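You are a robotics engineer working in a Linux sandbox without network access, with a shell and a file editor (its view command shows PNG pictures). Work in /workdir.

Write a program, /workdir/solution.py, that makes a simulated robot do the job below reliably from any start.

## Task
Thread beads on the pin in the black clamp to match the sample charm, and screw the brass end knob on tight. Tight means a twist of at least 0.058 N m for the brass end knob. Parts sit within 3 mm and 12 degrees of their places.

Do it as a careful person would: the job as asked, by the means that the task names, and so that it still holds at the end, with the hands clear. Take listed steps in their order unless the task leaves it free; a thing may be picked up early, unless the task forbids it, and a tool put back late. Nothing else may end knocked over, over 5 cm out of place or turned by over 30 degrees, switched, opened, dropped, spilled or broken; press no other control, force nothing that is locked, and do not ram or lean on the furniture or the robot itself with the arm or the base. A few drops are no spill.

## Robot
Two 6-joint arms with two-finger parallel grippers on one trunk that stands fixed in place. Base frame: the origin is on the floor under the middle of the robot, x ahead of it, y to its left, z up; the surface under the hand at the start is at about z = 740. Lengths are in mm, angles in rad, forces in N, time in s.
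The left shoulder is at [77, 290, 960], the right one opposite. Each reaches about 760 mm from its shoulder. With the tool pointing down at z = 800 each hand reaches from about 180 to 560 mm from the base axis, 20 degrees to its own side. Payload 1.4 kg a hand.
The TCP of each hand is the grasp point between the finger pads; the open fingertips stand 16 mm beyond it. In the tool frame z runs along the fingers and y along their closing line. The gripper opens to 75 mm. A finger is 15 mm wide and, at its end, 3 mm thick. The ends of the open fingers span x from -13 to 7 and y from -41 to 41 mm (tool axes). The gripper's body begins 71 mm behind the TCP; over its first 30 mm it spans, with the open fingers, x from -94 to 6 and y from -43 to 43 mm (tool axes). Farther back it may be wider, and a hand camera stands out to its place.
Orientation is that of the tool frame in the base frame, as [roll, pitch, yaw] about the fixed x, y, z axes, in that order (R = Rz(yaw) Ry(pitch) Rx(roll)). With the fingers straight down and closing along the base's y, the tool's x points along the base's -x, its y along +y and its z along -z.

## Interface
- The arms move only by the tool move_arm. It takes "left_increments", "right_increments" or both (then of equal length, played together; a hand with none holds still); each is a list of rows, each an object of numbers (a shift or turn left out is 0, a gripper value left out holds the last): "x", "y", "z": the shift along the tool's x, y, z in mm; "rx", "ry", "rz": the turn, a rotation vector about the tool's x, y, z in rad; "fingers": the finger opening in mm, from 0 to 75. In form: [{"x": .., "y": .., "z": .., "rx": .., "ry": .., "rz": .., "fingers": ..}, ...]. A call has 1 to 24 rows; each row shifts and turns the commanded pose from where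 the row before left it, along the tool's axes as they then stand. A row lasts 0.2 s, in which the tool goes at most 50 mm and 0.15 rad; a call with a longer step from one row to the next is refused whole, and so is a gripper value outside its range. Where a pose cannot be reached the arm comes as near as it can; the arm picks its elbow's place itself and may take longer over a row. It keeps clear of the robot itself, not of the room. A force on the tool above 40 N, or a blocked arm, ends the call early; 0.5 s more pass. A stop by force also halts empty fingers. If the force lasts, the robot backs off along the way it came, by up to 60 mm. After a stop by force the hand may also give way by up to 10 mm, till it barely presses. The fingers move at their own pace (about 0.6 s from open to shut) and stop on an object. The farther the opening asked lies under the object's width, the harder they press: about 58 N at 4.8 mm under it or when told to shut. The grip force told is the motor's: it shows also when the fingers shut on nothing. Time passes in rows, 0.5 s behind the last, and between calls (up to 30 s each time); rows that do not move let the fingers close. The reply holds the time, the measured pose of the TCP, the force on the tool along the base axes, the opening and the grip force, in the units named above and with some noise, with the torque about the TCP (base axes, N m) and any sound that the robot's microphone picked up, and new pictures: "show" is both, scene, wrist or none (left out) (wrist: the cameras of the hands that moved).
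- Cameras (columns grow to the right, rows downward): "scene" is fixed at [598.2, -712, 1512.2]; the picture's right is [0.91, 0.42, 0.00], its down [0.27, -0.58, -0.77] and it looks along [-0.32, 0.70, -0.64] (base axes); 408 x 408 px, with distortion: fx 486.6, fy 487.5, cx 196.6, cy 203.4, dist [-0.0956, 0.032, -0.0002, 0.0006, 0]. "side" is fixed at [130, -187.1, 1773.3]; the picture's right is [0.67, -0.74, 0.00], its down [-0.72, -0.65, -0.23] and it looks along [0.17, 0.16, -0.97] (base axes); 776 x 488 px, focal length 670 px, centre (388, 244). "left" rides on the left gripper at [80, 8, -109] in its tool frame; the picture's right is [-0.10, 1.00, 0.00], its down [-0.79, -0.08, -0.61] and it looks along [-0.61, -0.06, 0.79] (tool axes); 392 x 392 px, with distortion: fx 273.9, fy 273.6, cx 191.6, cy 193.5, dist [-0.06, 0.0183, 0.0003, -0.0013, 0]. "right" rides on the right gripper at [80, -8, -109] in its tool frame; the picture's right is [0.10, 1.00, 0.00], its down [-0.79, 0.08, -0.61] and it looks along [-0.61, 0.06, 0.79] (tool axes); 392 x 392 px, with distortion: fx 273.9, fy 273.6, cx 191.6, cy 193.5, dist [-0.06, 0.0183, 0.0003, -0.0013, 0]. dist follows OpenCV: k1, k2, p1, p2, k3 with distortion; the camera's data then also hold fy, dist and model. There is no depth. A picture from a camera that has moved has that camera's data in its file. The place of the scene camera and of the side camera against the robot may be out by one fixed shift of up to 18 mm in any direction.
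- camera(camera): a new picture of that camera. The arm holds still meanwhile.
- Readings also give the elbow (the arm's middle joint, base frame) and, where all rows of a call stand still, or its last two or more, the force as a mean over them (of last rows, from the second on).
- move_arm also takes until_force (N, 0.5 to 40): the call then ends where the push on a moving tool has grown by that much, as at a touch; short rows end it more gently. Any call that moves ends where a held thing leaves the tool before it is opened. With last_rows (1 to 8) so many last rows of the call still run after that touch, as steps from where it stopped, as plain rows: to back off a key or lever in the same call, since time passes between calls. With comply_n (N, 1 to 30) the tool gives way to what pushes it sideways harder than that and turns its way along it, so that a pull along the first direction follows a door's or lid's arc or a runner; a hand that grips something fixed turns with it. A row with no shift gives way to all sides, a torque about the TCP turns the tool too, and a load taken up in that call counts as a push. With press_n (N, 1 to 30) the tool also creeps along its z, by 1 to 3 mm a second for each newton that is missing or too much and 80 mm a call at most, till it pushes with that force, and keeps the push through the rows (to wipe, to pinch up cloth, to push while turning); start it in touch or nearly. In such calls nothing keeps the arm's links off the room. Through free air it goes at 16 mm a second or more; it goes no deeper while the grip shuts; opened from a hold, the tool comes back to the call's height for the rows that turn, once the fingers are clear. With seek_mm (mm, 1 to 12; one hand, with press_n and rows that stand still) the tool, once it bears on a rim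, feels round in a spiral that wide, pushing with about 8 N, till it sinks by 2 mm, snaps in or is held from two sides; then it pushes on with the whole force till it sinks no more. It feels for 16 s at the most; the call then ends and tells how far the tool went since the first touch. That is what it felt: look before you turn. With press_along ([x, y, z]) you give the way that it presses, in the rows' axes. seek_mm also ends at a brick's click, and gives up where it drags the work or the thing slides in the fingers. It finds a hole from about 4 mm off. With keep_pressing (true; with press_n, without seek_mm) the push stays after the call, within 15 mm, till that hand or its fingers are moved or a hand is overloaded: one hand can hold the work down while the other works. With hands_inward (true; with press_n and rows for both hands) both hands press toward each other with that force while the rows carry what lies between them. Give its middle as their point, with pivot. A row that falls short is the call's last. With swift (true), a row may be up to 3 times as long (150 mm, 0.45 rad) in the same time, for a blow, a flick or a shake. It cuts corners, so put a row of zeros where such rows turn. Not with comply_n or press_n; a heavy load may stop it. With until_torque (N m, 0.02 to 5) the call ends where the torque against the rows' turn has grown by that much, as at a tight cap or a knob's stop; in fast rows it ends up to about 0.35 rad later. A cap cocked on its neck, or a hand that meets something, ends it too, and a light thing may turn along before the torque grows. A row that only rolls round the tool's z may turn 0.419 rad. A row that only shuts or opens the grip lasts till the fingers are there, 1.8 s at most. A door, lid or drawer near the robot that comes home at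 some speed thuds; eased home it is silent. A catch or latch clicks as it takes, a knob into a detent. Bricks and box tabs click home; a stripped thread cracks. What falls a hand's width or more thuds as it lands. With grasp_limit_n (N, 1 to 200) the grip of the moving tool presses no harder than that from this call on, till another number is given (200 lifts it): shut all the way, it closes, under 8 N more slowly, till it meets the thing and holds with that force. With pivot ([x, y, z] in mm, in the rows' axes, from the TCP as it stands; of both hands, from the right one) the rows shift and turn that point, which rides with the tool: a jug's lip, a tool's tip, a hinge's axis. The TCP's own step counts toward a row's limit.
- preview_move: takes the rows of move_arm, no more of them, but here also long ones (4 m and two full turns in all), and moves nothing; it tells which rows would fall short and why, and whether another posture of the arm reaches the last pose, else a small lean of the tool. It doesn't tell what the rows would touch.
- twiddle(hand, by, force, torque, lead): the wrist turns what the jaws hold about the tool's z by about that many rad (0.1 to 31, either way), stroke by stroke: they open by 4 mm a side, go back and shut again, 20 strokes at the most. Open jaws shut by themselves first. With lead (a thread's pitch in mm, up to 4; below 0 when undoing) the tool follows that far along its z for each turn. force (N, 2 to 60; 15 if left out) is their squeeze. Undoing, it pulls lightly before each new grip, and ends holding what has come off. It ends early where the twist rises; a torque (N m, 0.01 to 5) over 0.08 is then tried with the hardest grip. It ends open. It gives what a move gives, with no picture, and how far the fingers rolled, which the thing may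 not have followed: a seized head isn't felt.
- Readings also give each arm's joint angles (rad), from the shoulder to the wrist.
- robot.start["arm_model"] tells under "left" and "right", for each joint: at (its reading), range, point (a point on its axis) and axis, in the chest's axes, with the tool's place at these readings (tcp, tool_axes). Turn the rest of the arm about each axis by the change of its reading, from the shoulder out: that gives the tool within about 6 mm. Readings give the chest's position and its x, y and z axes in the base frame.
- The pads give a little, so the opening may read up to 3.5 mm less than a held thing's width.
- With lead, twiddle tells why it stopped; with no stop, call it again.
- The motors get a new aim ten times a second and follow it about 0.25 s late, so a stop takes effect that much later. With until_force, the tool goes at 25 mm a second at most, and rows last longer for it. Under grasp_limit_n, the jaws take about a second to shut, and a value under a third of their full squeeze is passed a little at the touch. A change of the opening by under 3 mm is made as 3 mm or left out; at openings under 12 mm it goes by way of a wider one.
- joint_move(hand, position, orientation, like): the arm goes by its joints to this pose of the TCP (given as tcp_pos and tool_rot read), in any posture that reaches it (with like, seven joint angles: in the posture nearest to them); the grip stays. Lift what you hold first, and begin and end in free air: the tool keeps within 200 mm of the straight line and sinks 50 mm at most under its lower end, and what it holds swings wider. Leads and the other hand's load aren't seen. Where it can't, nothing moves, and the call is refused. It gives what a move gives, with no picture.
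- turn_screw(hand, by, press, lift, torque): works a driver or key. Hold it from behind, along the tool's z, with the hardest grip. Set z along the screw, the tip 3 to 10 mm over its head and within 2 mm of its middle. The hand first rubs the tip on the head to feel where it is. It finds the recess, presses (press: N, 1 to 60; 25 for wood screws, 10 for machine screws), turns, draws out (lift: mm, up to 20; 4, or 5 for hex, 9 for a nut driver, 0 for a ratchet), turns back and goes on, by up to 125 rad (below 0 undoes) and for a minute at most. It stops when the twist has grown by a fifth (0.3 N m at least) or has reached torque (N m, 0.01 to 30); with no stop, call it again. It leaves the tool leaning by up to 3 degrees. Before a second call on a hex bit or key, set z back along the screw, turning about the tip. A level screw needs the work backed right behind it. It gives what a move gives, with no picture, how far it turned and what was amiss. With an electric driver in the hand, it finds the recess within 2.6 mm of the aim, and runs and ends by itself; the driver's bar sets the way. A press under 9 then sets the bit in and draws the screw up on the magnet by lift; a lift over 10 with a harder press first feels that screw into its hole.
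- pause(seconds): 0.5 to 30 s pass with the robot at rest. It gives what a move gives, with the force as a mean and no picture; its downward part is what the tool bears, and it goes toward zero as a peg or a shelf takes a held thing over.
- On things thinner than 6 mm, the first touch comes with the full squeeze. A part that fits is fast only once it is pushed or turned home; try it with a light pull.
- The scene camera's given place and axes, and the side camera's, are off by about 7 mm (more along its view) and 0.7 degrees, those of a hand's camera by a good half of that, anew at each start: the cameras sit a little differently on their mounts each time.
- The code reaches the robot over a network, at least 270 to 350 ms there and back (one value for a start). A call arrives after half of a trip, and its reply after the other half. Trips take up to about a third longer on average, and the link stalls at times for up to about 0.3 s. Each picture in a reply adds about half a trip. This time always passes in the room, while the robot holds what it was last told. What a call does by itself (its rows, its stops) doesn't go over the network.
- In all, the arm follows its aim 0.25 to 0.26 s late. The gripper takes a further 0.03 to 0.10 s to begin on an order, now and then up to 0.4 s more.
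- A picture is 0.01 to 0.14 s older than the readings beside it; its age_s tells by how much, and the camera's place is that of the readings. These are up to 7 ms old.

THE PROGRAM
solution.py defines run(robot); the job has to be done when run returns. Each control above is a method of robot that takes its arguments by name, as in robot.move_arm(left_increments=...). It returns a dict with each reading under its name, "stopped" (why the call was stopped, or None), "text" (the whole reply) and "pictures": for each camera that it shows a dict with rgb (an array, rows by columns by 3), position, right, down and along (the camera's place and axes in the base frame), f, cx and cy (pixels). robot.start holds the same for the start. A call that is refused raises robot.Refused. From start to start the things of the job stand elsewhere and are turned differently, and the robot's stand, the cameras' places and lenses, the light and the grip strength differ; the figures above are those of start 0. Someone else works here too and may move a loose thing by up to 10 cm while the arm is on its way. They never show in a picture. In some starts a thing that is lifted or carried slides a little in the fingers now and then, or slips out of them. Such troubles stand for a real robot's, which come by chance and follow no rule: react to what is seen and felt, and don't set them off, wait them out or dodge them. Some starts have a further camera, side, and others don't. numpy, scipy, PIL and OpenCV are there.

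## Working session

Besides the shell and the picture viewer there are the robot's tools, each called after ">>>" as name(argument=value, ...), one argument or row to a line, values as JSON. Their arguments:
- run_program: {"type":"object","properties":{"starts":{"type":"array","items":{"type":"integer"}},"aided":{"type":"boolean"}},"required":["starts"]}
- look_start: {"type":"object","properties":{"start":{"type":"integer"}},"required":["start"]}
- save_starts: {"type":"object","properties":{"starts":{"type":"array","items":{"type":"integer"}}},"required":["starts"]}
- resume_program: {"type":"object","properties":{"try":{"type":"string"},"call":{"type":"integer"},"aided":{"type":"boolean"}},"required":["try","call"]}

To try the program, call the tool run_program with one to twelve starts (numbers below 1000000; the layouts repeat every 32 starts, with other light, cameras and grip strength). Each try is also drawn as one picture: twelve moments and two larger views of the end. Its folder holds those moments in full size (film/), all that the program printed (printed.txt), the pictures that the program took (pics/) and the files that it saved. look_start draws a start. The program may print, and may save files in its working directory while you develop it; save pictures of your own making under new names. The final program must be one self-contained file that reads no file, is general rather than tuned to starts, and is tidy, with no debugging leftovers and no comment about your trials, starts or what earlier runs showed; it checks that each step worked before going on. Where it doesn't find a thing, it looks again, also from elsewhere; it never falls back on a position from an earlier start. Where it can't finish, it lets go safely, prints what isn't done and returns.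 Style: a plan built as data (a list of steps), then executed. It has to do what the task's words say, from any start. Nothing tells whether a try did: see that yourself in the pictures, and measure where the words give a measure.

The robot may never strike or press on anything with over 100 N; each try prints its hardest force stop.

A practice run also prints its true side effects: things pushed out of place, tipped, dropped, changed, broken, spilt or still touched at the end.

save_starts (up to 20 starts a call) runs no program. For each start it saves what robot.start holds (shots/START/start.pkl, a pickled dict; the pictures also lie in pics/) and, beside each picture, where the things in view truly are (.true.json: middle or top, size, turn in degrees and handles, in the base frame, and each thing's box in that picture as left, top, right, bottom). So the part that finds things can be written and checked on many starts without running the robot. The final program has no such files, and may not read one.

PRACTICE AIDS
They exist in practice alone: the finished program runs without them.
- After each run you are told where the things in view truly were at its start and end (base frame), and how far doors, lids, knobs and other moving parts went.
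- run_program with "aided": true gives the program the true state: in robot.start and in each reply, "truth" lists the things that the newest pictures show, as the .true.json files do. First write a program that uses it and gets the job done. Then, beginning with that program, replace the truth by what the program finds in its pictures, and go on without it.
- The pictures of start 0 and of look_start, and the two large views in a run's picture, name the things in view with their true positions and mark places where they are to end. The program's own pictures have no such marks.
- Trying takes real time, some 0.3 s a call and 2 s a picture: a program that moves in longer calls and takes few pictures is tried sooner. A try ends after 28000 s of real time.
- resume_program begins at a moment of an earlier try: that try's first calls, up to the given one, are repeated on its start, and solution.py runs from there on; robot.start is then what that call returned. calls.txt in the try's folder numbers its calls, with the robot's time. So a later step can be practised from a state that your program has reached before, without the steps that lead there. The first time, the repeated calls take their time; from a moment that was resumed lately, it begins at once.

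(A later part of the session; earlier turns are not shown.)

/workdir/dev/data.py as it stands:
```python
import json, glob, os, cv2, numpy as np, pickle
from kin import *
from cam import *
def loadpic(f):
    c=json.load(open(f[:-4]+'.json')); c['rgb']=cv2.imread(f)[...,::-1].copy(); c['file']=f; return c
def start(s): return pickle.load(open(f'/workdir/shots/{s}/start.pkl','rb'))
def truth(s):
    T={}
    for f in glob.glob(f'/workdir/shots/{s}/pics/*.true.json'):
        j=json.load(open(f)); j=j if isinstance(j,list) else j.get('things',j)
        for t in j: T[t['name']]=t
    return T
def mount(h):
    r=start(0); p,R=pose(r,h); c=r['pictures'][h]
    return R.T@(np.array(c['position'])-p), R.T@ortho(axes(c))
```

```bash
cd /workdir; cat src/f_fit.py src/g_plan.py
```

```text
# ---------------------------------------------------------------- measuring a part from close by

def along(axis, spin=0.0):
    """Axes whose third is the given unit vector: upright ones, spun and then tipped over the shortest way."""
    hinge = np.cross(UP, axis) + [1e-9, 0, 0]
    return Rotation.from_rotvec(unit(hinge) * np.arccos(np.clip(axis[2], -1, 1))).as_matrix() @ turn(2, spin)


def outline(view, shape, middle, axes, count=48):
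    """Pixels evenly spread round a shape's outline, and the outward normals there."""
    ring = cv2.convexHull(view.project(middle + shape.corners @ axes.T).astype(np.float32))[:, 0]
    ring = np.vstack([ring, ring[:1]])
    run = np.r_[0, np.cumsum(np.linalg.norm(np.diff(ring, axis=0), axis=1))]
    at = np.linspace(0, run[-1], count, endpoint=False) + [[-1], [0], [1]]
    before, pixels, after = np.stack([np.interp(at % run[-1], run, values) for values in ring.T], -1)
    return pixels, unit(after - before)[:, ::-1] * (1, -1)


def edge_strength(view, pixels, normals):
    """How fast the colour changes across the normals, as a share of the brightness per pixel."""
    slope = sample(view.slopes, pixels).reshape(pixels.shape[:-1] + (2, 3))
    return np.linalg.norm((slope * normals[..., None]).sum(-2), axis=-1)


def edge_score(view, pixels, normals):
    """From 0 to 1: how clearly a sharp edge, rather than mere shading, runs through each pixel."""
    inner, strength, outer = (edge_strength(view, pixels + step * normals, normals) for step in (-2.5, 0, 2.5))
    strength = np.maximum(strength - 0.4 * (inner + outer), 0)
    return strength / (strength + 0.03)


def snap(view, pixels, normals, span, colour=None):
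    """The whole-pixel shift that lays an outline best on the picture's edges, with the colour inside it."""
    shifts = box(*[np.arange(-span, span + 1)] * 2, [0])[:, :2]
    moved = pixels + shifts[:, None]
    score, seen = edge_score(view, moved, normals), sample(view.open, moved, 0)
    if colour:
        inside, outside = (sample(view.tones[colour], moved + step * normals) for step in (-3, 3))
        score = score + 0.3 * (inside - outside)
    return shifts[((seen * score).sum(1) / (seen.sum(1) + 2)).argmax()]


def edges(view, pixels, normals, span):
    """How far along each normal the nearest clear edge lies, and how much each may be trusted."""
    steps = np.arange(-span - 1, span + 1.01, 0.25)
    line = pixels[:, None] + steps[:, None] * normals[:, None]
    strength = edge_strength(view, line, normals[:, None])
    rows, peak = np.arange(len(pixels)), (strength * np.exp(-0.5 * (steps / span) ** 2))[:, 4:-4].argmax(1) + 4
    near = peak[:, None] + np.arange(-4, 5)
    bump = np.maximum(strength[rows[:, None], near] - 0.6 * strength[rows, peak, None], 0) + 1e-9
    trust = strength[rows, peak] / (strength[rows, peak] + 0.04) * (sample(view.open, line, 0).min(1) > 0.5)
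    return (bump * steps[near]).sum(1) / bump.sum(1), trust


def fit_outline(view, pixels, normals):
    """Shift and swell an outline onto the edges; returns the shift, the swell and each point's misfit and trust."""
    design, change = np.column_stack([normals, np.ones(len(normals))]), np.zeros(3)
    for span in (2.0, 1.25):
        offsets, trust = edges(view, pixels + change[:2] + change[2] * normals, normals, span)
        offsets = offsets + design @ change
        for _ in range(4):
            weighed = design.T * trust / (1 + ((offsets - design @ change) / (0.3 * span)) ** 2)
            change = np.linalg.solve(weighed @ design + np.diag([0.01, 0.01, 2.0]), weighed @ offsets)
    return change[:2], change[2], offsets - design @ change, trust


def colour_spot(view, colour, point, span):
    """The pixel near point's where a bead-sized patch of the colour lies, and how fully it fills it."""
    pixel = view.project(point)
    scale = view.lens["f"] / np.linalg.norm(point - view.camera()[0])
    mask = (view.tones[colour] * view.open).astype(np.float32)
    inner, outer = (disc(int(round(radius * scale))).astype(np.float32) for radius in (10, 14))
    core = cv2.filter2D(mask, -1, inner) / inner.sum()
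    score = core - 0.8 * (cv2.filter2D(mask, -1, outer) - core * inner.sum()) / (outer.sum() - inner.sum())
    rows, columns = np.indices(mask.shape)
    apart = np.hypot(columns - pixel[0], rows - pixel[1]) / (span * scale)
    score = np.where(apart < 1, cv2.GaussianBlur(score, (0, 0), 2) - 0.05 * apart ** 2, -1)
    row, column = np.unravel_index(score.argmax(), score.shape)
    return np.array([column, row], float), score.max()


def moved_to(view, point, pixel):
    """The point as far from the camera that shows at pixel."""
    place = view.camera()[0]
    return place + view.rays(pixel[None])[0] * np.linalg.norm(point - place)


def place_in(view, shape, middle, axes, span, colour=None, hidden=None):
    """Lay a shape on a picture near middle; returns where it then lies and how ill it fits."""
    pixels, normals = outline(view, shape, middle, axes)
    if hidden is not None:
        shown = sample(hidden, pixels) < 0.5
        if shown.sum() < 10:
            return middle, 1.0
        pixels, normals = pixels[shown], normals[shown]
    shift = snap(view, pixels, normals, span, colour)
    fine, swell, misfit, trust = fit_outline(view, pixels + shift, normals)
    seen = sample(view.open, pixels + shift, 0)
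    fault = (trust * np.minimum((misfit + 0.4 * swell) ** 2, 1) + (seen - trust).clip(0) * 0.3).sum() / (seen.sum() + 1e-3)
    return moved_to(view, middle, view.project(middle) + shift + fine), fault if seen.mean() > 0.3 else 1.0


def colour_fault(view, colour, shape, middle, axes):
    """How far the colour fails to stop at a shape's outline."""
    pixels, normals = outline(view, shape, middle, axes)
    inside, outside = (sample(view.masks[colour], pixels + step * normals).mean() for step in (-2.5, 3))
    return 1 - inside + outside


def hole_evidence(view, shape, middle, axes):
    """For hole axes (n by 3): how much dark area, in square mm, a picture shows where the hole would be."""
    ring, normals = outline(view, shape, middle, axes.T if shape is CUBE else np.eye(3))
    inside = np.zeros(view.light.shape, np.uint8)
    fill_hull(inside, ring - 0.7 * normals, 1)
    light = view.light * inside
    dark = inside * view.open * (1 - light / (cv2.morphologyEx(light, cv2.MORPH_CLOSE, disc(6)) + 1))
    across = unit(np.cross(axes, [0.6, 0.8, 1e-3]))
    angles = np.arange(16)[:, None] * np.pi * (3 - np.sqrt(5))
    spokes = (np.cos(angles) * across[:, None] + np.sin(angles) * np.cross(axes, across)[:, None])
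    spokes *= HOLE * np.sqrt((np.arange(16)[:, None] + 0.5) / 16)
    total = 0.0
    for end in (-1,) if shape is KNOB else (-1, 1):
        mouths = middle + end * (shape.below - 0.3) * axes
        pixels = view.project(mouths[:, None] + spokes)
        facing = (unit(view.camera()[0] - mouths) * end * axes).sum(1).clip(0)
        total = total + np.pi * HOLE ** 2 * facing * ((sample(dark, pixels) - 0.2) * sample(view.open, pixels, 0)).mean(1)
    return total


def outline_evidence(view, shape, middle, axes):
    """For hole axes (n by 3) of a nearly round shape: how well its outline in a picture suits each."""
    radius = shape.reach(np.linspace(-1, 1, 21)).mean()
    pixels, normals = outline(view, Shape("ball", 0, 0, 0, ball(radius, -radius, radius)), middle, np.eye(3))
    offsets, trust = edges(view, pixels, normals, 1.5)
    steps = (view.rays(pixels + normals) - view.rays(pixels)) * np.linalg.norm(middle - view.camera()[0])
    misfit = radius + offsets * np.linalg.norm(steps, axis=1) - shape.reach(axes @ unit(steps).T)
    design, weights = np.column_stack([normals, np.ones(len(normals))]), np.tile(trust, (len(axes), 1))
    for _ in range(3):
        normal = np.einsum("dk,ki,kj->dij", weights, design, design) + np.diag([0.01, 0.01, 3])
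        left = misfit - np.linalg.solve(normal, ((weights * misfit) @ design)[..., None])[..., 0] @ design.T
        weights = trust / (1 + (left / 0.2) ** 2)
    return -0.15 * (trust * np.log1p((left / 0.2) ** 2)).sum(1)


def cone(axis, step, count):
    """Unit vectors on a grid round axis."""
    grid = box(*[np.arange(-count, count + 1) * step] * 2, [1])
    return unit(grid) @ along(axis).T


def directions(step):
    """Unit vectors spread evenly all round."""
    heights = np.linspace(1, -1, int(4 * np.pi / step ** 2))
    angles = np.arange(len(heights)) * np.pi * (3 - np.sqrt(5))
    radii = np.sqrt(1 - heights ** 2)
    return np.column_stack([radii * np.cos(angles), radii * np.sin(angles), heights])


def hole_axis(views, middles, shape):
    """The axis of a round bead or the knob. Upright is taken unless the pictures clearly speak against it."""
    def evidence(axes):
        return sum(hole_evidence(view, shape, middle, axes) + outline_evidence(view, shape, middle, axes)
                   for view, middle in zip(views, middles))

    options = directions(deg(6))
    options = cone(options[evidence(options).argmax()], deg(1.5), 4)
    scores = evidence(np.vstack([options, UP]))
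    axis = options[scores[:-1].argmax()]
    if shape is not KNOB and axis[2] < 0:
        axis = -axis
    DEBUG.append((np.degrees(np.arccos(axis[2])), scores.max() - scores[-1]))
    return UP if axis[2] > np.cos(deg(14)) or scores.max() - scores[-1] < 1.5 else axis


DEBUG = []


def lean_across(view, middle, hinge):
    """By what angle about the level hinge an all but upright round bead is tipped."""
    tips = box(deg(np.arange(-24, 25)), deg(np.arange(-12, 13, 3)), [0])[:, :2]
    axes = Rotation.from_rotvec(tips @ [hinge, np.cross(UP, hinge)]).apply(UP)
    return tips[(hole_evidence(view, ROUND, middle, axes) - (tips / deg(8)) ** 2 @ (0.04, 0.15)).argmax(), 0]


def recognise(views, middles, colour, shapes):
    """The shape and axes that best fit a part seen near middles in the views; also its place in each, and the misfit."""
    def best(shape, options, starts, span):
        fits = []
        for axes in options:
            places, faults = zip(*(place_in(view, shape, middle, axes, span, colour) for view, middle in zip(views, starts)))
            stray = np.mean([colour_fault(view, colour, shape, place, axes) for view, place in zip(views, places)])
            fits.append((np.mean(faults) + 0.3 * stray, shape, axes, places))
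        return min(fits, key=lambda fit: fit[0])

    def refined(shape):
        lying = [along(turn(2, yaw)[:, 0]) for yaw in deg(np.arange(0, 180, 12))]
        options = {CUBE: turn(2, deg(np.arange(0, 90, 9))), BARREL: [np.eye(3), *lying]}.get(shape, [np.eye(3)])
        fit = best(shape, options, middles, 5)
        for step in deg([4, 2, 1]):
            _, _, axes, places = fit
            if shape is CUBE:
                fit = best(shape, turn(2, np.array([-step, 0, step])) @ axes, places, 0)
            elif shape is BARREL and axes[2, 2] < 0.9:
                fit = best(shape, map(along, cone(axes[:, 2], step, 1)), places, 0)
        return fit

    fault, shape, axes, places = min(map(refined, shapes), key=lambda fit: fit[0])
    if shape is CUBE:
        evidence = sum(hole_evidence(view, shape, place, axes.T) for view, place in zip(views, places))
        axes = np.roll(axes, 2 - (evidence + (0, 0, 1)).argmax(), axis=1)
    elif shape is not BARREL:
        fault, shape, axes, places = best(shape, [along(hole_axis(views, places, shape))], places, 0)
    return shape, axes, places, fault


def meet(views, points, near, spread):
    """Where the lines of sight to points meet, given that it is within about spread of near; and how far each misses it."""
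    total = np.diag(1 / np.broadcast_to(spread, 3) ** 2.0)
    pull, flats = total @ near, []
    for view, point in zip(views, points):
        ray = unit(point - view.camera()[0])
        flats.append(np.eye(3) - np.outer(ray, ray))
        total, pull = total + flats[-1] / 0.25 ** 2, pull + flats[-1] @ point / 0.25 ** 2
    found = np.linalg.solve(total, pull)
    return found, np.array([np.linalg.norm(flat @ (point - found)) for flat, point in zip(flats, points)])


def brass_ridge(view, grid, scale):
    """For rows of pixels a quarter apart across the pin: how brassy each is, and how much more so than both its sides."""
    logs = np.log(sample(cv2.GaussianBlur(view.rgb, (0, 0), 0.6), grid) + 10)
    brass = cv2.blur(logs @ np.float32([0.35, 0.35, -1.2]), (int(6 * scale) | 1, 1))
    gap = int(12 * scale)
    return brass, np.minimum(brass - np.roll(brass, gap, 1), brass - np.roll(brass, -gap, 1)) * sample(view.open, grid, 0)


def bare_pin(view, middle):
    """How clearly a picture shows the bare pin round about middle."""
    scale = view.lens["f"] / np.linalg.norm(middle - view.camera()[0])
    line = view.project(middle + np.arange(-4, 3)[:, None] * UP)
    side = unit(line[-1] - line[0])[::-1] * (1, -1)
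    ridge = brass_ridge(view, line[:, None] + np.arange(-10 * scale, 10 * scale, 0.25)[:, None] * side, scale)[1]
    return np.clip(ridge / 0.3, -1, 1)[:, int(12 * scale):-int(12 * scale)].mean(0).max()


def pin_tip_in(view, tip, foot, span):
    """Where the pin's tip lies in a picture, as a point near tip, and how clearly it shows; the pin is bare down to foot."""
    scale = view.lens["f"] / np.linalg.norm(tip - view.camera()[0])
    start, way = view.project(tip), unit(view.project(foot) - view.project(tip))
    side = np.array([way[1], -way[0]])
    bare = min(np.linalg.norm(view.project(foot) - start), 30 * scale)
    reach = int(span * scale)
    downs, acrosses = np.arange(-reach - 12, reach + bare + 1), np.arange(-reach - 8, reach + 8.1, 0.25)
    grid = start + downs[:, None, None] * way + acrosses[:, None] * side
    brass, ridge = brass_ridge(view, grid, scale)
    level = np.clip(ridge / 0.25, -0.3, 1)
    sums = np.cumsum(level + 0.2 * np.clip(ridge, 0, 1), axis=0)
    length, rows = int(max(bare - 2, 4)), np.arange(11, 2 * reach + 13)
    near = min(length, 10)
    score = ((sums[rows + length] - sums[rows]) / length + (sums[rows + near] - sums[rows]) / near) / 2 - (sums[rows] - sums[rows - 8]) / 8
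    score -= 0.2 * (downs[rows, None] ** 2 + acrosses ** 2) / reach ** 2
    row, column = np.unravel_index(score[:, 32:-32].argmax(), score[:, 32:-32].shape)
    clarity, row, column = score[row, column + 32], rows[row], column + 32
    columns = column + np.arange(-int(12 * scale), int(12 * scale) + 1)
    strip = brass[row + 2:row + 1 + length, columns]
    strip = strip - np.linspace(strip[:, 0], strip[:, -1], len(columns)).T
    weights = np.maximum(strip - 0.35 * strip.max(1, keepdims=True), 0) + 1e-6
    middles, runs = weights @ acrosses[columns] / weights.sum(1), np.arange(len(weights)) + 1.5
    trust = np.clip(ridge[row + 2:row + 1 + length, column] / 0.3, 0.01, 1)
    design, line = np.column_stack([np.ones(len(runs)), runs]), np.array([np.median(middles), 0])
    for _ in range(3):
        weighed = design.T * trust / (1 + ((middles - design @ line) / 0.3) ** 2)
        line = np.linalg.solve(weighed @ design + np.diag([0, 60]), weighed @ middles)
    profile = ridge[row - 4:row + 6, column]
    share = np.clip(profile / max(np.median(profile[-4:]), 0.05), 0, 1)
    end = downs[row + 3] + 0.5 - share[:-2].sum() + 0.8 * scale
    return moved_to(view, tip, start + end * way + line[0] * side), clarity


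def seen_aside(view, part, middle, axes, way, hidden, rise):
    """How far along way, and how far up, a half hidden part lies from middle in a picture; and how well it shows."""
    pixels, normals = outline(view, part.shape, middle, axes, 64)
    shown = sample(hidden, pixels) < 0.5
    pixels, normals = pixels[shown], normals[shown]
    colour, black = view.masks[part.colour], view.masks["black"]
    slopes = view.project(middle + np.array([way, UP])) - view.project(middle)
    steps = box(np.arange(-7, 7.01, 0.1), np.arange(-1, 1.01, 0.1) * rise, [0])[:, :2]
    moved = pixels + (steps @ slopes)[:, None]
    strength = edge_strength(view, moved, normals)
    score = strength / (strength + 0.05)
    if part.colour == "cream":
        score = score * (1 - sample(black, moved - 1.5 * normals))
    else:
        inside, outside = (sample(colour, moved + step * normals) for step in (-1.5, 2.5))
        score = score * (0.3 + 0.7 * inside) * (1 - 0.5 * outside) + 0.1 * (inside - outside)
    score = score.sum(1) / (len(pixels) + 4) - (steps / (45, 4.7 * rise)) ** 2 @ (1, 1)
    step, design = steps[score.argmax()], normals @ slopes.T
    for span in (1.5, 1.0):
        moved = pixels + step @ slopes
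        offsets, trust = edges(view, moved, normals, span)
        offsets = offsets + design @ step
        if part.colour == "cream":
            trust = trust * (1 - sample(black, moved - 2 * normals))
        else:
            trust = trust * sample(colour, moved - 2.5 * normals) * (1 - 0.8 * sample(black, moved + 2 * normals))
        for _ in range(4):
            weighed = design.T * trust / (1 + ((offsets - design @ step) / (0.3 * span)) ** 2)
            step = np.linalg.solve(weighed @ design + np.diag([0.01, 0.7 / rise ** 2]), weighed @ offsets)
    return step, score.max()


def front_colours(view, middle):
    """How much each colour shows on the side of an upright column that faces the camera, at middle's height."""
    toward = unit((view.camera()[0] - middle) * (1, 1, 0))
    pixels = view.project(middle + 7.5 * toward + box(range(-3, 4), range(-3, 4), [0])[:, :2] @ [np.cross(UP, toward), UP])
    return np.array([sample(view.tones[colour], pixels, 0).mean() for colour in COLOURS])


def flank_fit(view, shape, middle, colour):
    """Lay the flanks of a threaded bead on a picture near middle; returns where it lies and how ill it fits."""
    hidden = np.zeros(view.light.shape, np.uint8)
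    fill_hull(hidden, view.project(middle + box((-30, 30), (-4.5, 4.5), [0])[:, :2] @ [UP, unit(np.cross(UP, middle - view.camera()[0]))]), 1)
    spins = turn(2, deg(np.arange(0, 90, 9))) if shape is CUBE else [np.eye(3)]
    return min((place_in(view, shape, middle, axes, 3, colour, hidden) for axes in spins), key=lambda fit: fit[1])


def read_charm(views, knob):
    """The colours and shapes of the beads under a charm's knob, from the bottom up; the knob is near that place."""
    spots = [colour_spot(view, "gold", knob, 20) for view in views]
    if min(fill for _, fill in spots) < 0.1:
        raise Trouble("the charm's knob is not in sight")
    places = [place_in(view, KNOB, moved_to(view, knob, pixel), np.eye(3), 4, "gold")[0] for view, (pixel, _) in zip(views, spots)]
    tops, room, beads = np.array(places) - KNOB.below * UP, knob[2] - KNOB.below - COLLAR, []
    while room > CUBE.below:
        shown = np.mean([front_colours(view, top - 9 * UP) for view, top in zip(views, tops)], axis=0)
        colour = COLOURS[shown.argmax()] if shown.max() > 0.4 else "cream"      # which may burn out to white
        fits = {shape: [flank_fit(view, shape, top - shape.above * UP, colour) for view, top in zip(views, tops)]
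                for shape in BEAD_SHAPES}
        faults = {shape: np.mean([fault for _, fault in fit]) for shape, fit in fits.items()}
        shape = min(faults, key=faults.get)
        DEBUG.append((np.sort(shown)[-2:], np.sort(list(faults.values()))[:2]))
        if faults[shape] > 0.4:
            raise Trouble("a bead of the charm does not show clearly")
        beads.insert(0, (colour, shape))
        tops = (np.array([place for place, _ in fits[shape]]) - shape.below * UP + tops - (shape.above + shape.below) * UP) / 2
        room -= shape.above + shape.below
    return beads


# ---------------------------------------------------------------- choosing how to hold a part

HOVER = 35.0                                  # over a part on the table, or over the pin
PITCHES = deg(np.arange(-28, 49, 4))
WATCH = deg([137, 120, 150])                  # angles between the two hands' lines of sight at the pin
RIGHTING = deg(18)                            # a part that is put down less tilted than this stands up
KNOB_HOLD = np.array([1.5, 0.0, 9.5])         # where the knob lies between the fingers that turn it
KNOB_OPENING = 34.0


@dataclass(eq=False)
class Grip:
    """A way to take a part; once it is taken, how it sits in the hand."""
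    arm: Arm
    part: Part
    yaw: float
    pitch: float
    held: np.ndarray        # the part's middle, in tool axes
    opening: float
    cost: float

    @property
    def axes(self):
        return aim(self.yaw, self.pitch)

    @cached_property
    def part_axes(self):
        """The part's axes in the tool frame."""
        return self.axes.T @ self.part.axes

    @property
    def mouth(self):
        """The lower end of an upright part's hole, in tool axes."""
        return self.held - self.part.shape.below * self.part_axes[:, 2]


def rest_height(shape, axes):
    """How high a shape's middle lies when it rests turned like this."""
    return -(shape.corners @ axes[2]).min()


def hold_point(height, pitch):
    """Where between the pads to hold a middle that lies this high, so that the fingertips just clear the ground."""
    across = 1.5 + np.sin(pitch)
    corner = np.maximum((7 - across) * np.sin(pitch), (-6 - across) * np.sin(pitch))
    deep = np.maximum(16 - (height - 2.2 - corner) / np.cos(pitch), 9.5)
    return np.stack([across, np.zeros_like(across), deep], -1)


def pose_cost(world, arm, middles, axes, held, opening, without, rises):
    """What speaks against holding tool points held at middles and at rises over them; infinite where it can't be done."""
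    places = middles - np.einsum("nij,nj->ni", axes, np.broadcast_to(held, (len(axes), 3)))
    stack = np.array([arm.solve(places + rise * UP, axes) for rise in rises])
    limit = joint_room(stack).min(0)
    room = np.full(len(axes), -1.0)
    able = limit > deg(3)
    if able.any():
        room[able] = np.min([world.clearance(arm, joints[able], opening, without, graze=True) for joints in stack], axis=0)
    with np.errstate(invalid="ignore"):
        cost = 7 * np.exp(-room.clip(0) / 5) + 3 * np.exp(-limit.clip(0) / deg(6)) + 0.5 * (stack[0, :, 4:] ** 2).sum(1)
    return np.where(room > 0, cost, np.inf)


def grips(world, arm, part, askew=False):
    """All ways in which the arm can take the part: with the closing line square to its hole, unless askew will do."""
    if part.shape is CUBE:
        side = part.axes[:, np.abs(part.axes[2]).argmin()]
        yaws = np.arctan2(side[1], side[0]) + deg(np.add.outer([0, 90, 180, 270], [0, -14, 14][:1 + 2 * askew]).ravel())
    elif part.is_upright:
        yaws = deg(np.arange(-180, 180, 10))
    else:
        turns = np.arange(0, 360, 10) if askew and part.shape is not BARREL else np.add.outer([0, 180], [0, -10, 10]).ravel()
        yaws = np.arctan2(part.axes[1, 2], part.axes[0, 2]) + deg(turns)
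    yaws, pitches, _ = box(yaws, PITCHES, [0]).T
    height = rest_height(part.shape, part.axes)
    middle = np.r_[part.middle[:2], world.floor(part.middle[None])[0] + height]
    held = hold_point(height, pitches)
    found = []
    for spare, penalty in ((14, 0), (8, 1.5)):
        opening = part.shape.width + spare
        costs = pose_cost(world, arm, middle, aim(yaws, pitches), held, opening, (part,), (0, 15, HOVER))
        costs = costs + penalty + 0.3 * (held[:, 2] - 9.5)
        found += [Grip(arm, part, yaws[i], pitches[i], held[i], opening, costs[i]) for i in np.flatnonzero(costs < np.inf)]
    return found


def pin_yaw(world, arm, shape, pitch, held):
    """The best yaw at which to hold a part over the pin, across the other hand's line of sight, and its cost."""
    wish = (heading(arm, world.pin) + heading(world.other(arm), world.pin)) / 2 - arm.side * WATCH[0] / 2
    yaws = wish + deg(np.arange(-60, 61, 10))
    middle = np.r_[world.pin, PIN_TIP + shape.below]
    costs = pose_cost(world, arm, middle, aim(yaws, pitch), held, shape.width + 14, ("pin",), (0, HOVER, -20))
    behind = (world.sample - world.pin) @ turn(2, yaws)[:, :2, :2]
    costs = costs + 2 * ((behind[:, 0] > 0) & (np.abs(behind[:, 1]) < 40))
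    costs = costs + ((yaws - wish) / deg(25)) ** 2 + ((pitch - deg(20)) / deg(25)) ** 2
    return yaws[costs.argmin()], costs.min()


def grip_for_pin(world, part):
    """The best grip of an upright part with which it can also be set on the pin, or None."""
    best, least = None, np.inf
    for arm in world.arms:
        at_pin = {}
        for grip in sorted(grips(world, arm, part), key=lambda grip: grip.cost):
            if grip.pitch not in at_pin:
                at_pin[grip.pitch] = pin_yaw(world, arm, part.shape, grip.pitch, grip.held)[1]
            cost = grip.cost + at_pin[grip.pitch]
            if cost < least:
                best, least = grip, cost
    return best


@dataclass
class Berth:
    """Where on the table, and with the hand turned how, a held part is put down."""
    spot: np.ndarray
    yaw: float
    pitch: float
    cost: float


def berths(world, part):
    """For each arm and pitch, the best berths: for a part that will stand, and for one that must be tipped further.

    From the first the pin is easy to reach; at the second the hand can also take the opposite pitch.
    """
    spots, shape, swings = world.free_spots(part), part.shape, deg(np.arange(-60, 61, 30))
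    if not len(spots):
        raise Trouble("the table has no free spot")
    middles = np.repeat(np.c_[spots, np.full(len(spots), TABLE + shape.below)], len(swings), axis=0)
    yaws = {arm: heading(arm, middles.T) + np.tile(swings, len(spots)) for arm in world.arms}
    costs, onward, found = {}, 30.0, {}
    for arm, pitch in itertools.product(world.arms, PITCHES):
        held = hold_point(shape.below, pitch)
        costs[arm, pitch] = pose_cost(world, arm, middles, aim(yaws[arm], pitch), held, shape.width + 14, (part,), (0, HOVER))
        again = np.sort(costs[arm, pitch].reshape(len(spots), -1))[:, 1]
        onward = np.minimum(onward, again + pin_yaw(world, arm, shape, pitch, held)[1])
    for (arm, pitch), cost in costs.items():
        both_ways = (costs[arm, PITCHES[0]] + costs[arm, PITCHES[-1]]).clip(max=30)
        found[arm, pitch] = [Berth(middles[total.argmin(), :2], yaws[arm][total.argmin()], pitch, total.min())
                             for total in (cost + np.repeat(onward, len(swings)), cost + both_ways)]
    return found


def best_berth(grip, options):
    """The berth that leaves the gripped part the most upright, and what speaks against it."""
    rises = aim(0, PITCHES)[:, 2] @ grip.part_axes[:, 2]
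    tilts = np.arccos(np.clip(rises if grip.part.shape is KNOB else np.abs(rises), -1, 1))
    chosen = [options[grip.arm, pitch][int(tilt > RIGHTING)] for pitch, tilt in zip(PITCHES, tilts)]
    costs = np.array([berth.cost for berth in chosen]) + tilts / deg(5) + 8 * (tilts > RIGHTING)
    return chosen[costs.argmin()], costs.min()


def grip_for_table(world, part):
    """The best grip with which to stand a part up, or to bring it nearer to hand."""
    options = berths(world, part)
    costs = {grip: grip.cost + best_berth(grip, options)[1] for arm in world.arms for grip in grips(world, arm, part, askew=True)}
    if min(costs.values(), default=np.inf) == np.inf:
        raise Trouble(f"neither hand can take the {part.colour} part where it lies")
    return min(costs, key=costs.get)


@dataclass
class Stroke:
    """How an arm turns the knob on the pin: clockwise from one yaw to the other."""
    arm: Arm
    pitch: float
    start: float
    end: float


def best_stroke(world):
    """The longest easy stroke. At a pitch near 15 degrees the wrist stays over the pin and the big joints rest."""
    best, least = None, np.inf
    for arm, pitch in itertools.product(world.arms, deg(np.arange(10, 51, 5))):
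        yaws = heading(arm, world.pin) + deg(np.arange(90, -91, -5))
        costs = pose_cost(world, arm, np.r_[world.pin, PIN_TIP], aim(yaws, pitch), KNOB_HOLD, KNOB_OPENING, ("pin",), (-2, 25))
        for first, last in itertools.combinations(range(len(yaws)), 2):
            span = yaws[first] - yaws[last]
            cost = costs[first:last + 1].max() + deg(500) / min(span, deg(150)) + abs(pitch - deg(15)) / deg(10)
            if cost < least:
                best, least = Stroke(arm, pitch, yaws[first], yaws[last]), cost
    if best is None or best.start - best.end < deg(30):
        raise Trouble("neither hand can turn the knob where the pin stands")
    return best
```

```bash
cd /workdir; cat dev/full.py dev/trial.py dev/off.py; sed -n 300,425p runs/020_start0/say.txt | cut -c1-220
```

```text
"""the whole job with logging; aided only for the log"""
from trial import *
import os, re
KN='brass end knob'
def now(J): return max(a.reply['t'] for a in J.arms)
def run_logged(robot, extra=None, limit=5400):
    watchdog(limit); J=C.Job(robot); W=J.world; note(robot.start)
    def wrap(cls,name):
        f=getattr(cls,name)
        def g(*a,**k):
            d=' '.join(x if isinstance(x,str) else getattr(x,'name',None) or getattr(x,'colour','') for x in a[1:])
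            TAG[0]=name+' '+d; say('== %s %s t=%.0f pic=%d'%(name,d,now(J),len(LOG)))
            try: return f(*a,**k)
            except Exception as e:
                if not isinstance(e,C.Trouble): say(traceback.format_exc())
                raise
        setattr(cls,name,g)
    for n in 'get_ready survey read_sample thread inspect put_down set_on_pin seat_knob surround check_charm clear_hands recover'.split(): wrap(C.Job,n)
    pick=C.Job.pick
    def pick_(s,g):
        TAG[0]='pick'; p=g.part
        near=min((t for n,t in TRUTH.items() if n.endswith('bead') or n==KN),key=lambda t:np.linalg.norm(t['centre']-p.middle),default=None)
        say('== pick',p.colour,p.shape.name,g.arm.name,np.degrees([g.yaw,g.pitch]),'open %.0f cost %.1f t=%.0f pic=%d'%(g.opening,g.cost,now(J),len(LOG)),p.middle,near and (near['name'],near['centre'],near['yaw'],near['tilt']))
        return pick(s,g)
    C.Job.pick=pick_
    sb=C.swing_back; last=[None]
    def swing_back(*a):
        sb(*a); t=tr(KN)
        if t: say(' true',t,None if last[0] is None else (last[0]-t[1]+30)%360-30); last[0]=t[1]
    C.swing_back=swing_back
    take=C.Arm.take
    def take_(s,reply,via=None):
        take(s,reply,via)
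        for l in reply['text'].split('\n'):
            if re.search('sound|crack|thud|click',l,re.I): say('SOUND',l)
        if reply['stopped']: say('STOPPED',s.name,reply['stopped'])
    C.Arm.take=take_
    try:
        undone=C.execute(J,C.preparation(J))
        say('world',W.pin,W.sample,tr('charm pin'),tr('sample charm'),len(W.boards),[(p.colour,p.middle[:2].round()) for p in W.parts])
        undone=undone or C.execute(J,C.assembly(J))
        print('undone',undone,'t=%.0f cpu=%.0f'%(now(J),time.process_time())); say('END',undone,now(J))
        if extra and not undone: extra(J)
    except BaseException as e: say(traceback.format_exc()); print(repr(e))
    save(pin=W.pin,sample=W.sample,boards=W.boards,truth=TRUTH)
def harder(J):
    knob=J.knob_on_pin(); st=J.surround(knob); say('idle',C.idle_twist(st,knob)); C.swing_back(st,knob,0)
    for f in (10,15,20,25,30,30,40,40,58,58):
        say('FORCE',f,C.turn_knob(st,knob,f)); C.swing_back(st,knob,0)
    J.clear_hands()
"""helpers for trials: logs the views for offline use"""
import core as C, numpy as np, pickle, time, traceback
from arm import watchdog
np.set_printoptions(precision=2,suppress=True,linewidth=200)
LOG=[]; TAG=['']; TRUTH={}
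_look=C.Arm.look
def note(r):
    for t in r.get('truth',[]): TRUTH[t['name']]=t
def look(self):
    r=self.robot.camera(camera=self.name); note(r)
    v=C.View(self,r['pictures'][self.name]); v.index=len(LOG)+1
    LOG.append(dict(arm=self.name,joints=v.joints,opening=v.opening,errors=self.errors.copy(),tint=self.table_tint,tag=TAG[0],truth={t['name']:t for t in r.get('truth',[])},width=self.reading('width')))
    return v
C.Arm.look=look
def save(**k): pickle.dump(dict(views=LOG,**k),open('log.pkl','wb'))
SENT=[]
_send=C.Arm.send
def send(self,rows,via=None,**o):
    before=self.joints.copy(); t=self.reply['t']
    try: _send(self,rows,via,**o)
    finally: SENT.append(dict(arm=self.name,before=before,command=self.command.copy(),after=self.joints.copy(),rows=len(rows),tag=TAG[0],force=self.reply.get(self.name+'_mean force'),torque=self.reading('wrist_torque'),t=self.reply['t']))
C.Arm.send=send
def save(**k): pickle.dump(dict(views=LOG,sent=SENT,**k),open('log.pkl','wb'))
import builtins
_out=open('say.txt','w')
def say(*a):
    print(*a,file=_out); _out.flush()
C.say=say
def tr(n):
    t=TRUTH.get(n); return t and (t['centre'],t['yaw'],t['tilt'])
def restore(J,run,**k):
    """take over what an earlier try had learnt"""
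    L=pickle.load(open(f'/workdir/runs/{run}/log.pkl','rb')); W=J.world
    for a in J.arms:
        m=[v for v in L['views'] if v['arm']==a.name][-1]; a.errors=m['errors']; a.table_tint=m['tint']; a.opening=round(a.reading('width')); a.jump(a.joints)
    W.pin,W.sample,W.boards=L['pin'],L['sample'],L['boards']; TRUTH.update(L['truth'])
    off=np.r_[W.pin-TRUTH['charm pin']['centre'][:2],0]; P={}
    for n,t in TRUTH.items():
        if (n.endswith('bead') or 'knob' in n) and t['centre'][2]<770:
            P[n]=C.Part({'brass':'gold','yellow':'gold'}.get(n.split()[0],n.split()[0]),t['centre']+off); W.parts.append(P[n])
    return P
"""offline helpers"""
import core as C, numpy as np, glob, cv2, pickle, time
from data import loadpic, truth, start
np.set_printoptions(precision=2,suppress=True,linewidth=200)
class Fake:
    def __init__(s,n): s.start=start(n%32)
def arms(n):
    r=Fake(n); return [C.Arm(r,h) for h in C.SIDES]
def views(run,A,sel=slice(1,None)):
    V=[]
    for a in A:
        for f in sorted(glob.glob(f'{run}/pics/*_{a.name}.png'))[sel]:
            v=C.View(a,loadpic(f)); moved=v.joints-a.joints; a.play=np.clip(a.play-moved,-C.PLAY,C.PLAY); a.joints=v.joints.copy(); v.joints=v.joints+a.play; a_play=a.play; a.play=np.zeros(6); V.append(v)
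    return V
COL=dict(red=(255,0,0),teal=(0,255,200),blue=(0,0,255),gold=(255,255,0),cream=(255,0,255))
def draw(v,k=1):
    im=v.rgb.astype(np.uint8).copy()
    cs=cv2.findContours(v.hand_mask(0).astype(np.uint8),cv2.RETR_LIST,cv2.CHAIN_APPROX_NONE)[0]; cv2.drawContours(im,cs,-1,(0,255,0),1)
    for b in v.blobs: cv2.circle(im,tuple(int(x) for x in b.pixel),14,COL[b.colour],1)
    return im
def mont(ims,n,f='/workdir/dev/m.png',k=1):
    ims=[cv2.resize(i,None,fx=k,fy=k,interpolation=cv2.INTER_CUBIC) for i in ims]
    h=max(i.shape[0] for i in ims); w=max(i.shape[1] for i in ims)
    ims=[np.pad(i,((0,h-i.shape[0]),(0,w-i.shape[1]),(0,0))) for i in ims]
    while len(ims)%n: ims.append(ims[0]*0)
    cv2.imwrite(f,np.vstack([np.hstack(ims[i:i+n]) for i in range(0,len(ims),n)])[...,::-1])
def load(run):
    """arms, world, views of a trial that used dev/trial.py"""
    run=f'/workdir/runs/{run}' if not run.startswith('/') else run
    L=pickle.load(open(run+'/log.pkl','rb')); s=int(run.split('start')[1]); A=arms(s); by={a.name:a for a in A}
    files=[f for f in sorted(glob.glob(run+'/pics/*.png'),key=lambda f:int(f.split('/')[-1].split('_')[0])) if f.endswith(('left.png','right.png')) and not f.split('/')[-1].startswith('000')]
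    files=files[-len(L['views']):]
    V=[]
    for f,m in zip(files,L['views']):
        a=by[m['arm']]; v=C.View(a,loadpic(f)); v.joints=m['joints']; v.opening=m['opening']; v.tag=m['tag']; v.meta=m; v.file=f; V.append(v)
        a.errors=m['errors']; a.table_tint=m['tint']
    for a in A:
        own=[v for v in V if v.arm is a][:10]
        if a.table_tint is None and own: a.table_tint=C.table_tint(own)
    W=C.World(A); W.pin,W.sample,W.boards=L['pin'],L['sample'],L['boards']
    return A,W,V,L
def crop(v,p,r=30,k=4,im=None):
    u=v.project(np.array(p,float)); im=v.rgb if im is None else im
    return cv2.resize(cv2.getRectSubPix(im.astype(np.uint8),(2*r,2*r),(float(u[0]),float(u[1]))),None,fx=k,fy=k,interpolation=cv2.INTER_CUBIC)
 measure far -0.16 high -0.29 score 0.67 tip [363.68  14.57 900.02] miss [0.02 0.03 9.22]
 hold [1.59 0.1  9.88] [-0.01 -0.08 -0.  ] fault 0.16 0.16
  lean 1
  pin right [ -1.86  -1.45 -15.69] clarity 1.32
  pin left [ -2.    -0.98 -13.46] clarity 0.93
 measure far 0.39 high -0.70 score 0.66 tip [362.07  14.47 900.72] miss [ -0.9    1.7  -11.57]
 SUNK True 10.9 [ 0.74  0.9  11.57] [-2.44, -2.39, 0.29]
 threaded? [np.float32(0.07), np.float32(-0.0)] [array([0., 0., 0., 0., 1.], dtype=float32), array([0., 0., 0., 0., 1.], dtype=float32)]
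== seat_knob  t=1261 pic=202
== inspect gold t=1261 pic=202
identify right gold knob [432.75  24.8  746.7 ] tilt 0 fault 0.13 [1.18 1.62 0.59]
identify right gold knob [432.16  24.47 747.22] tilt 0 fault 0.12 [1.29 2.07 0.19 0.96 1.84 1.49 1.39]
== pick gold knob right [100.  20.] open 25 cost 4.5 t=1298 pic=209 [432.16  24.47 747.22] ('brass end knob', [435.0, 24.0, 748.0], -98.0, 0)
 sight [ 0.89 -0.03 -0.03] fill 0.69 fault 0.10
 sight [ 0.54 -0.15 -0.03] fill 0.71 fault 0.10
 sight [-0.4  -0.43 -0.05] fill 0.70 fault 0.09
 touch 0.6 [ 0.61  0.56 -1.63] [-3.86, -2.71, 5.58]
 sight [-0.45  0.41  0.  ] fill 0.67 fault 0.17
 sight [-0.41  0.14  1.31] fill 0.73 fault 0.18
 at True [-0.41  0.37  1.96]
 width 15.5 16.0
 hold [1.56 0.   9.35] [0.33 0.43 0.19] fault 0.12 0.11
== set_on_pin   t=1349 pic=215
 hold [1.89 0.43 9.54] [ 0.07 -0.22  0.06] fault 0.13 0.12
  pin right [-1.59 -1.98 -2.36] clarity 1.29
  pin left [ 0.39  0.84 -2.05] clarity 1.13
 measure far 2.11 high -0.06 score 0.79 tip [363.03  16.58 899.2 ] miss [-2.67  1.42 18.89]
 hold [1.95 0.21 9.6 ] [-0.04 -0.02 -0.02] fault 0.10 0.10
  pin right [ 0.06 -0.09 -0.07] clarity 1.07
  pin left [ 0.27  0.12 -0.02] clarity 1.23
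 measure far -0.92 high 0.61 score 0.74 tip [363.32  17.46 898.58] miss [1.27 0.02 8.6 ]
 hold [1.92 0.19 9.58] [ 0.   -0.02  0.  ] fault 0.09 0.09
  pin right [-0.39 -0.68 -0.8 ] clarity 1.31
  pin left [ 0.12  0.14 -0.27] clarity 1.21
 measure far 0.46 high 0.14 score 0.75 tip [363.01  17.07 898.45] miss [-0.37  0.22  8.92]
 hold [1.92 0.17 9.58] [ 0.06 -0.02  0.04] fault 0.13 0.13
  pin right [-0.48 -1.36 -4.55] clarity 1.05
  pin left [ 0.78 -0.4  -0.86] clarity 1.19
 measure far -1.53 high -0.27 score 0.70 tip [363.24  18.59 898.72] miss [0.87 1.64 0.45]
 SUNK False -0.8 [ 0.82  1.66 -0.45] [-4.36, -4.0, 3.44]
 hold [1.99 0.15 9.63] [-0.05 -0.01 -0.03] fault 0.08 0.08
  pin right [-1.19 -2.82 -3.11] clarity 1.32
  pin left [ 1.21  1.32 -2.5 ] clarity 1.23
 measure far 0.66 high -0.70 score 0.78 tip [363.68  16.73 898.06] miss [-1.22 -0.42 17.54]
 hold [1.93 0.14 9.59] [0.03 0.07 0.02] fault 0.09 0.09
  pin right [ 1.22 -0.78 -0.44] clarity 1.30
  pin left [-0.13  0.12 -0.53] clarity 1.30
 measure far 0.46 high -0.42 score 0.74 tip [364.89  15.91 898.49] miss [-1.1  -1.47  7.45]
 hold [1.97 0.21 9.61] [-0.02  0.02 -0.01] fault 0.10 0.10
  pin right [-0.28 -1.08 -1.18] clarity 1.21
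  pin left [ 0.09  0.2  -0.49] clarity 1.27
 measure far 0.32 high 0.39 score 0.74 tip [364.81  15.6  898.09] miss [-1.3   0.1   8.17]
 hold [1.94 0.23 9.59] [0.06 0.01 0.04] fault 0.14 0.14
  pin right [-0.9   0.82 -2.37] clarity 0.85
  pin left [ 0.88 -0.42 -0.64] clarity 1.11
 measure far -1.70 high -0.16 score 0.74 tip [364.16  17.5  898.25] miss [0.15 1.3  1.16]
 SUNK False -1.4 [ 0.01  1.37 -1.16] [-4.09, -3.99, 3.58]
 hold [2.   0.24 9.63] [-0.04 -0.05 -0.02] fault 0.08 0.10
  pin right [-0.83 -2.85 -3.03] clarity 1.32
  pin left [ 1.06  1.56 -3.42] clarity 1.26
 measure far 2.25 high 0.98 score 0.75 tip [363.75  15.62 897.6 ] miss [-2.54 -0.64 18.81]
 hold [1.97 0.18 9.61] [-0.06 -0.02 -0.04] fault 0.14 0.15
  pin right [1.3  0.94 1.24] clarity 1.05
  pin left [0.45 0.09 0.31] clarity 1.23
 measure far -1.26 high -0.32 score 0.77 tip [365.07  16.63 897.91] miss [ 2.47 -0.73  8.39]
 hold [1.9  0.16 9.57] [-0.01  0.01 -0.01] fault 0.13 0.13
  pin right [-1.1   0.67  0.51] clarity 0.92
  pin left [ 0.08 -0.12  0.47] clarity 1.25
 measure far -0.86 high -0.28 score 0.78 tip [364.03  17.67 898.19] miss [1.45 1.41 8.27]
 hold [1.89 0.17 9.56] [ 0.01 -0.02  0.01] fault 0.13 0.13
  pin right [-0.38 -1.05 -1.15] clarity 1.02
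  pin left [ 0.05  0.05 -0.08] clarity 1.19
 measure far -0.08 high -0.66 score 0.79 tip [363.86  17.78 898.86] miss [1.25 0.26 7.98]
 hold [1.9  0.15 9.57] [ 0.12 -0.    0.08] fault 0.11 0.12
 measure far -2.18 high -0.67 score 0.67 tip [364.21  19.92 899.53] miss [ 3.76  1.76 -3.64]
 SUNK False 2.9 [4.23 1.54 3.64] [-3.06, -3.1, 2.57]
 hold [2.02 0.15 9.65] [ 0.12 -0.06  0.08] fault 0.12 0.12
  pin right [  3.61 -11.29  -9.18] clarity 0.43
  pin left [-6.06  0.43 -9.75] clarity 0.43
 measure far 0.00 high 0.00 score -0.00 tip [368.61   8.71 890.82] miss [-6.99 -8.38 26.49]
 hold [2.14 0.09 9.73] [-0.59  0.13 -0.4 ] fault 0.10 0.11
  pin right [-5.15 -2.78 -2.41] clarity 1.06
  pin left [3.44 2.05 1.52] clarity 0.34
 measure far 0.00 high 0.00 score -0.00 tip [363.7    9.09 890.82] miss [-7.74  8.14 22.62]
 hold [1.55 0.22 9.33] [-1.02  0.11 -0.7 ] fault 0.50 0.11
  pin right [ 1.31 -1.54 -0.76] clarity 1.31
  pin left [ 1.45  1.66 -0.54] clarity 0.50
 measure far 0.00 high 0.00 score -0.00 tip [365.24   8.81 890.82] miss [-13.66   5.65  22.34]
 hold [0.53 0.33 8.63] [-0.42  0.   -0.29] fault 0.12 0.12
  pin right [ 1.29 -2.61 -1.37] clarity 0.47
  pin left [-0.38  2.51 -4.18] clarity -0.00
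 measure far 0.00 high 0.00 score -0.00 tip [366.78   8.65 890.82] miss [-27.47  12.56  19.27]
 hold [0.11 0.34 8.33] [-0.48  0.12 -0.35] fault 0.14 0.14
  pin right [-1.01 -2.97 -1.69] clarity 0.41
  pin left [-0.06  2.12 -3.17] clarity 0.02
 measure far 0.00 high 0.00 score -0.00 tip [365.94   8.7  890.82] miss [-31.84  16.58  17.2 ]
 hold [-0.38  0.46  7.99] [-0.21  0.01 -0.15] fault 0.15 0.15
  pin right [-2.71 -5.1  -3.27] clarity 0.82
  pin left [-0.57  2.35 -4.17] clarity -0.06
 measure far 0.00 high 0.00 score -0.00 tip [363.21   8.69 890.82] miss [-23.33  14.42   5.02]
 hold [-0.59  0.46  7.84] [-0.01  0.05 -0.01] fault 0.16 0.16
 measure far 0.00 high 0.00 score -0.00 tip [363.21   8.69 890.82] miss [-23.76  14.08  -7.76]
 SUNK True 7.8 [-22.64  13.51   7.76] [-3.39, -2.75, -0.65]
 hold [-0.6   0.51  7.83] [ 0.04 -0.07  0.03] fault 0.17 0.16
  pin right [-3.52 -4.65 -5.49] clarity 0.31
  pin left [ 1.9   4.62 -4.6 ] clarity 0.78
 measure far 0.00 high 0.00 score -0.00 tip [361.48  15.35 894.51] miss [-3.82  1.01 25.64]
 hold [-0.56  0.44  7.86] [-0.04  0.03 -0.03] fault 0.17 0.17
  pin right [-0.21 -3.78 -3.86] clarity 0.09
  pin left [-2.18 -1.43 -0.9 ] clarity 0.25
 measure far 0.00 high 0.00 score -0.00 tip [361.48  15.35 894.51] miss [-0.6   0.02  9.49]
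 hold [-0.59  0.47  7.83] [0.01 0.   0.01] fault 0.17 0.17
 measure far 0.00 high 0.00 score -0.00 tip [361.48  15.35 894.51] miss [-0.44 -0.54 -4.27]
 SUNK True 4.3 [ 0.16 -0.83  4.27] [-1.77, -1.35, 0.56]
SOUND heard: thud
 knob on pin? (np.float64(-2.518636002548784e-05), np.float64(-3.840585670232257e-05))
TROUBLE screw the end knob on tight the knob did not stay on the pin
== recover  t=1702 pic=263
== seat_knob  t=1711 pic=263
 knob on pin? (np.float64(-3.651659154018252e-05), np.float64(-8.238499788992647e-06))
TROUBLE screw the end knob on tight the left hand finds no place to look from
== recover  t=1732 pic=268
== seat_knob  t=1741 pic=268
 knob on pin? (np.float64(-2.1970315238774054e-05), np.float64(-8.017975588889818e-06))
TROUBLE screw the end knob on tight the left hand finds no place to look from
== recover  t=1761 pic=273
```

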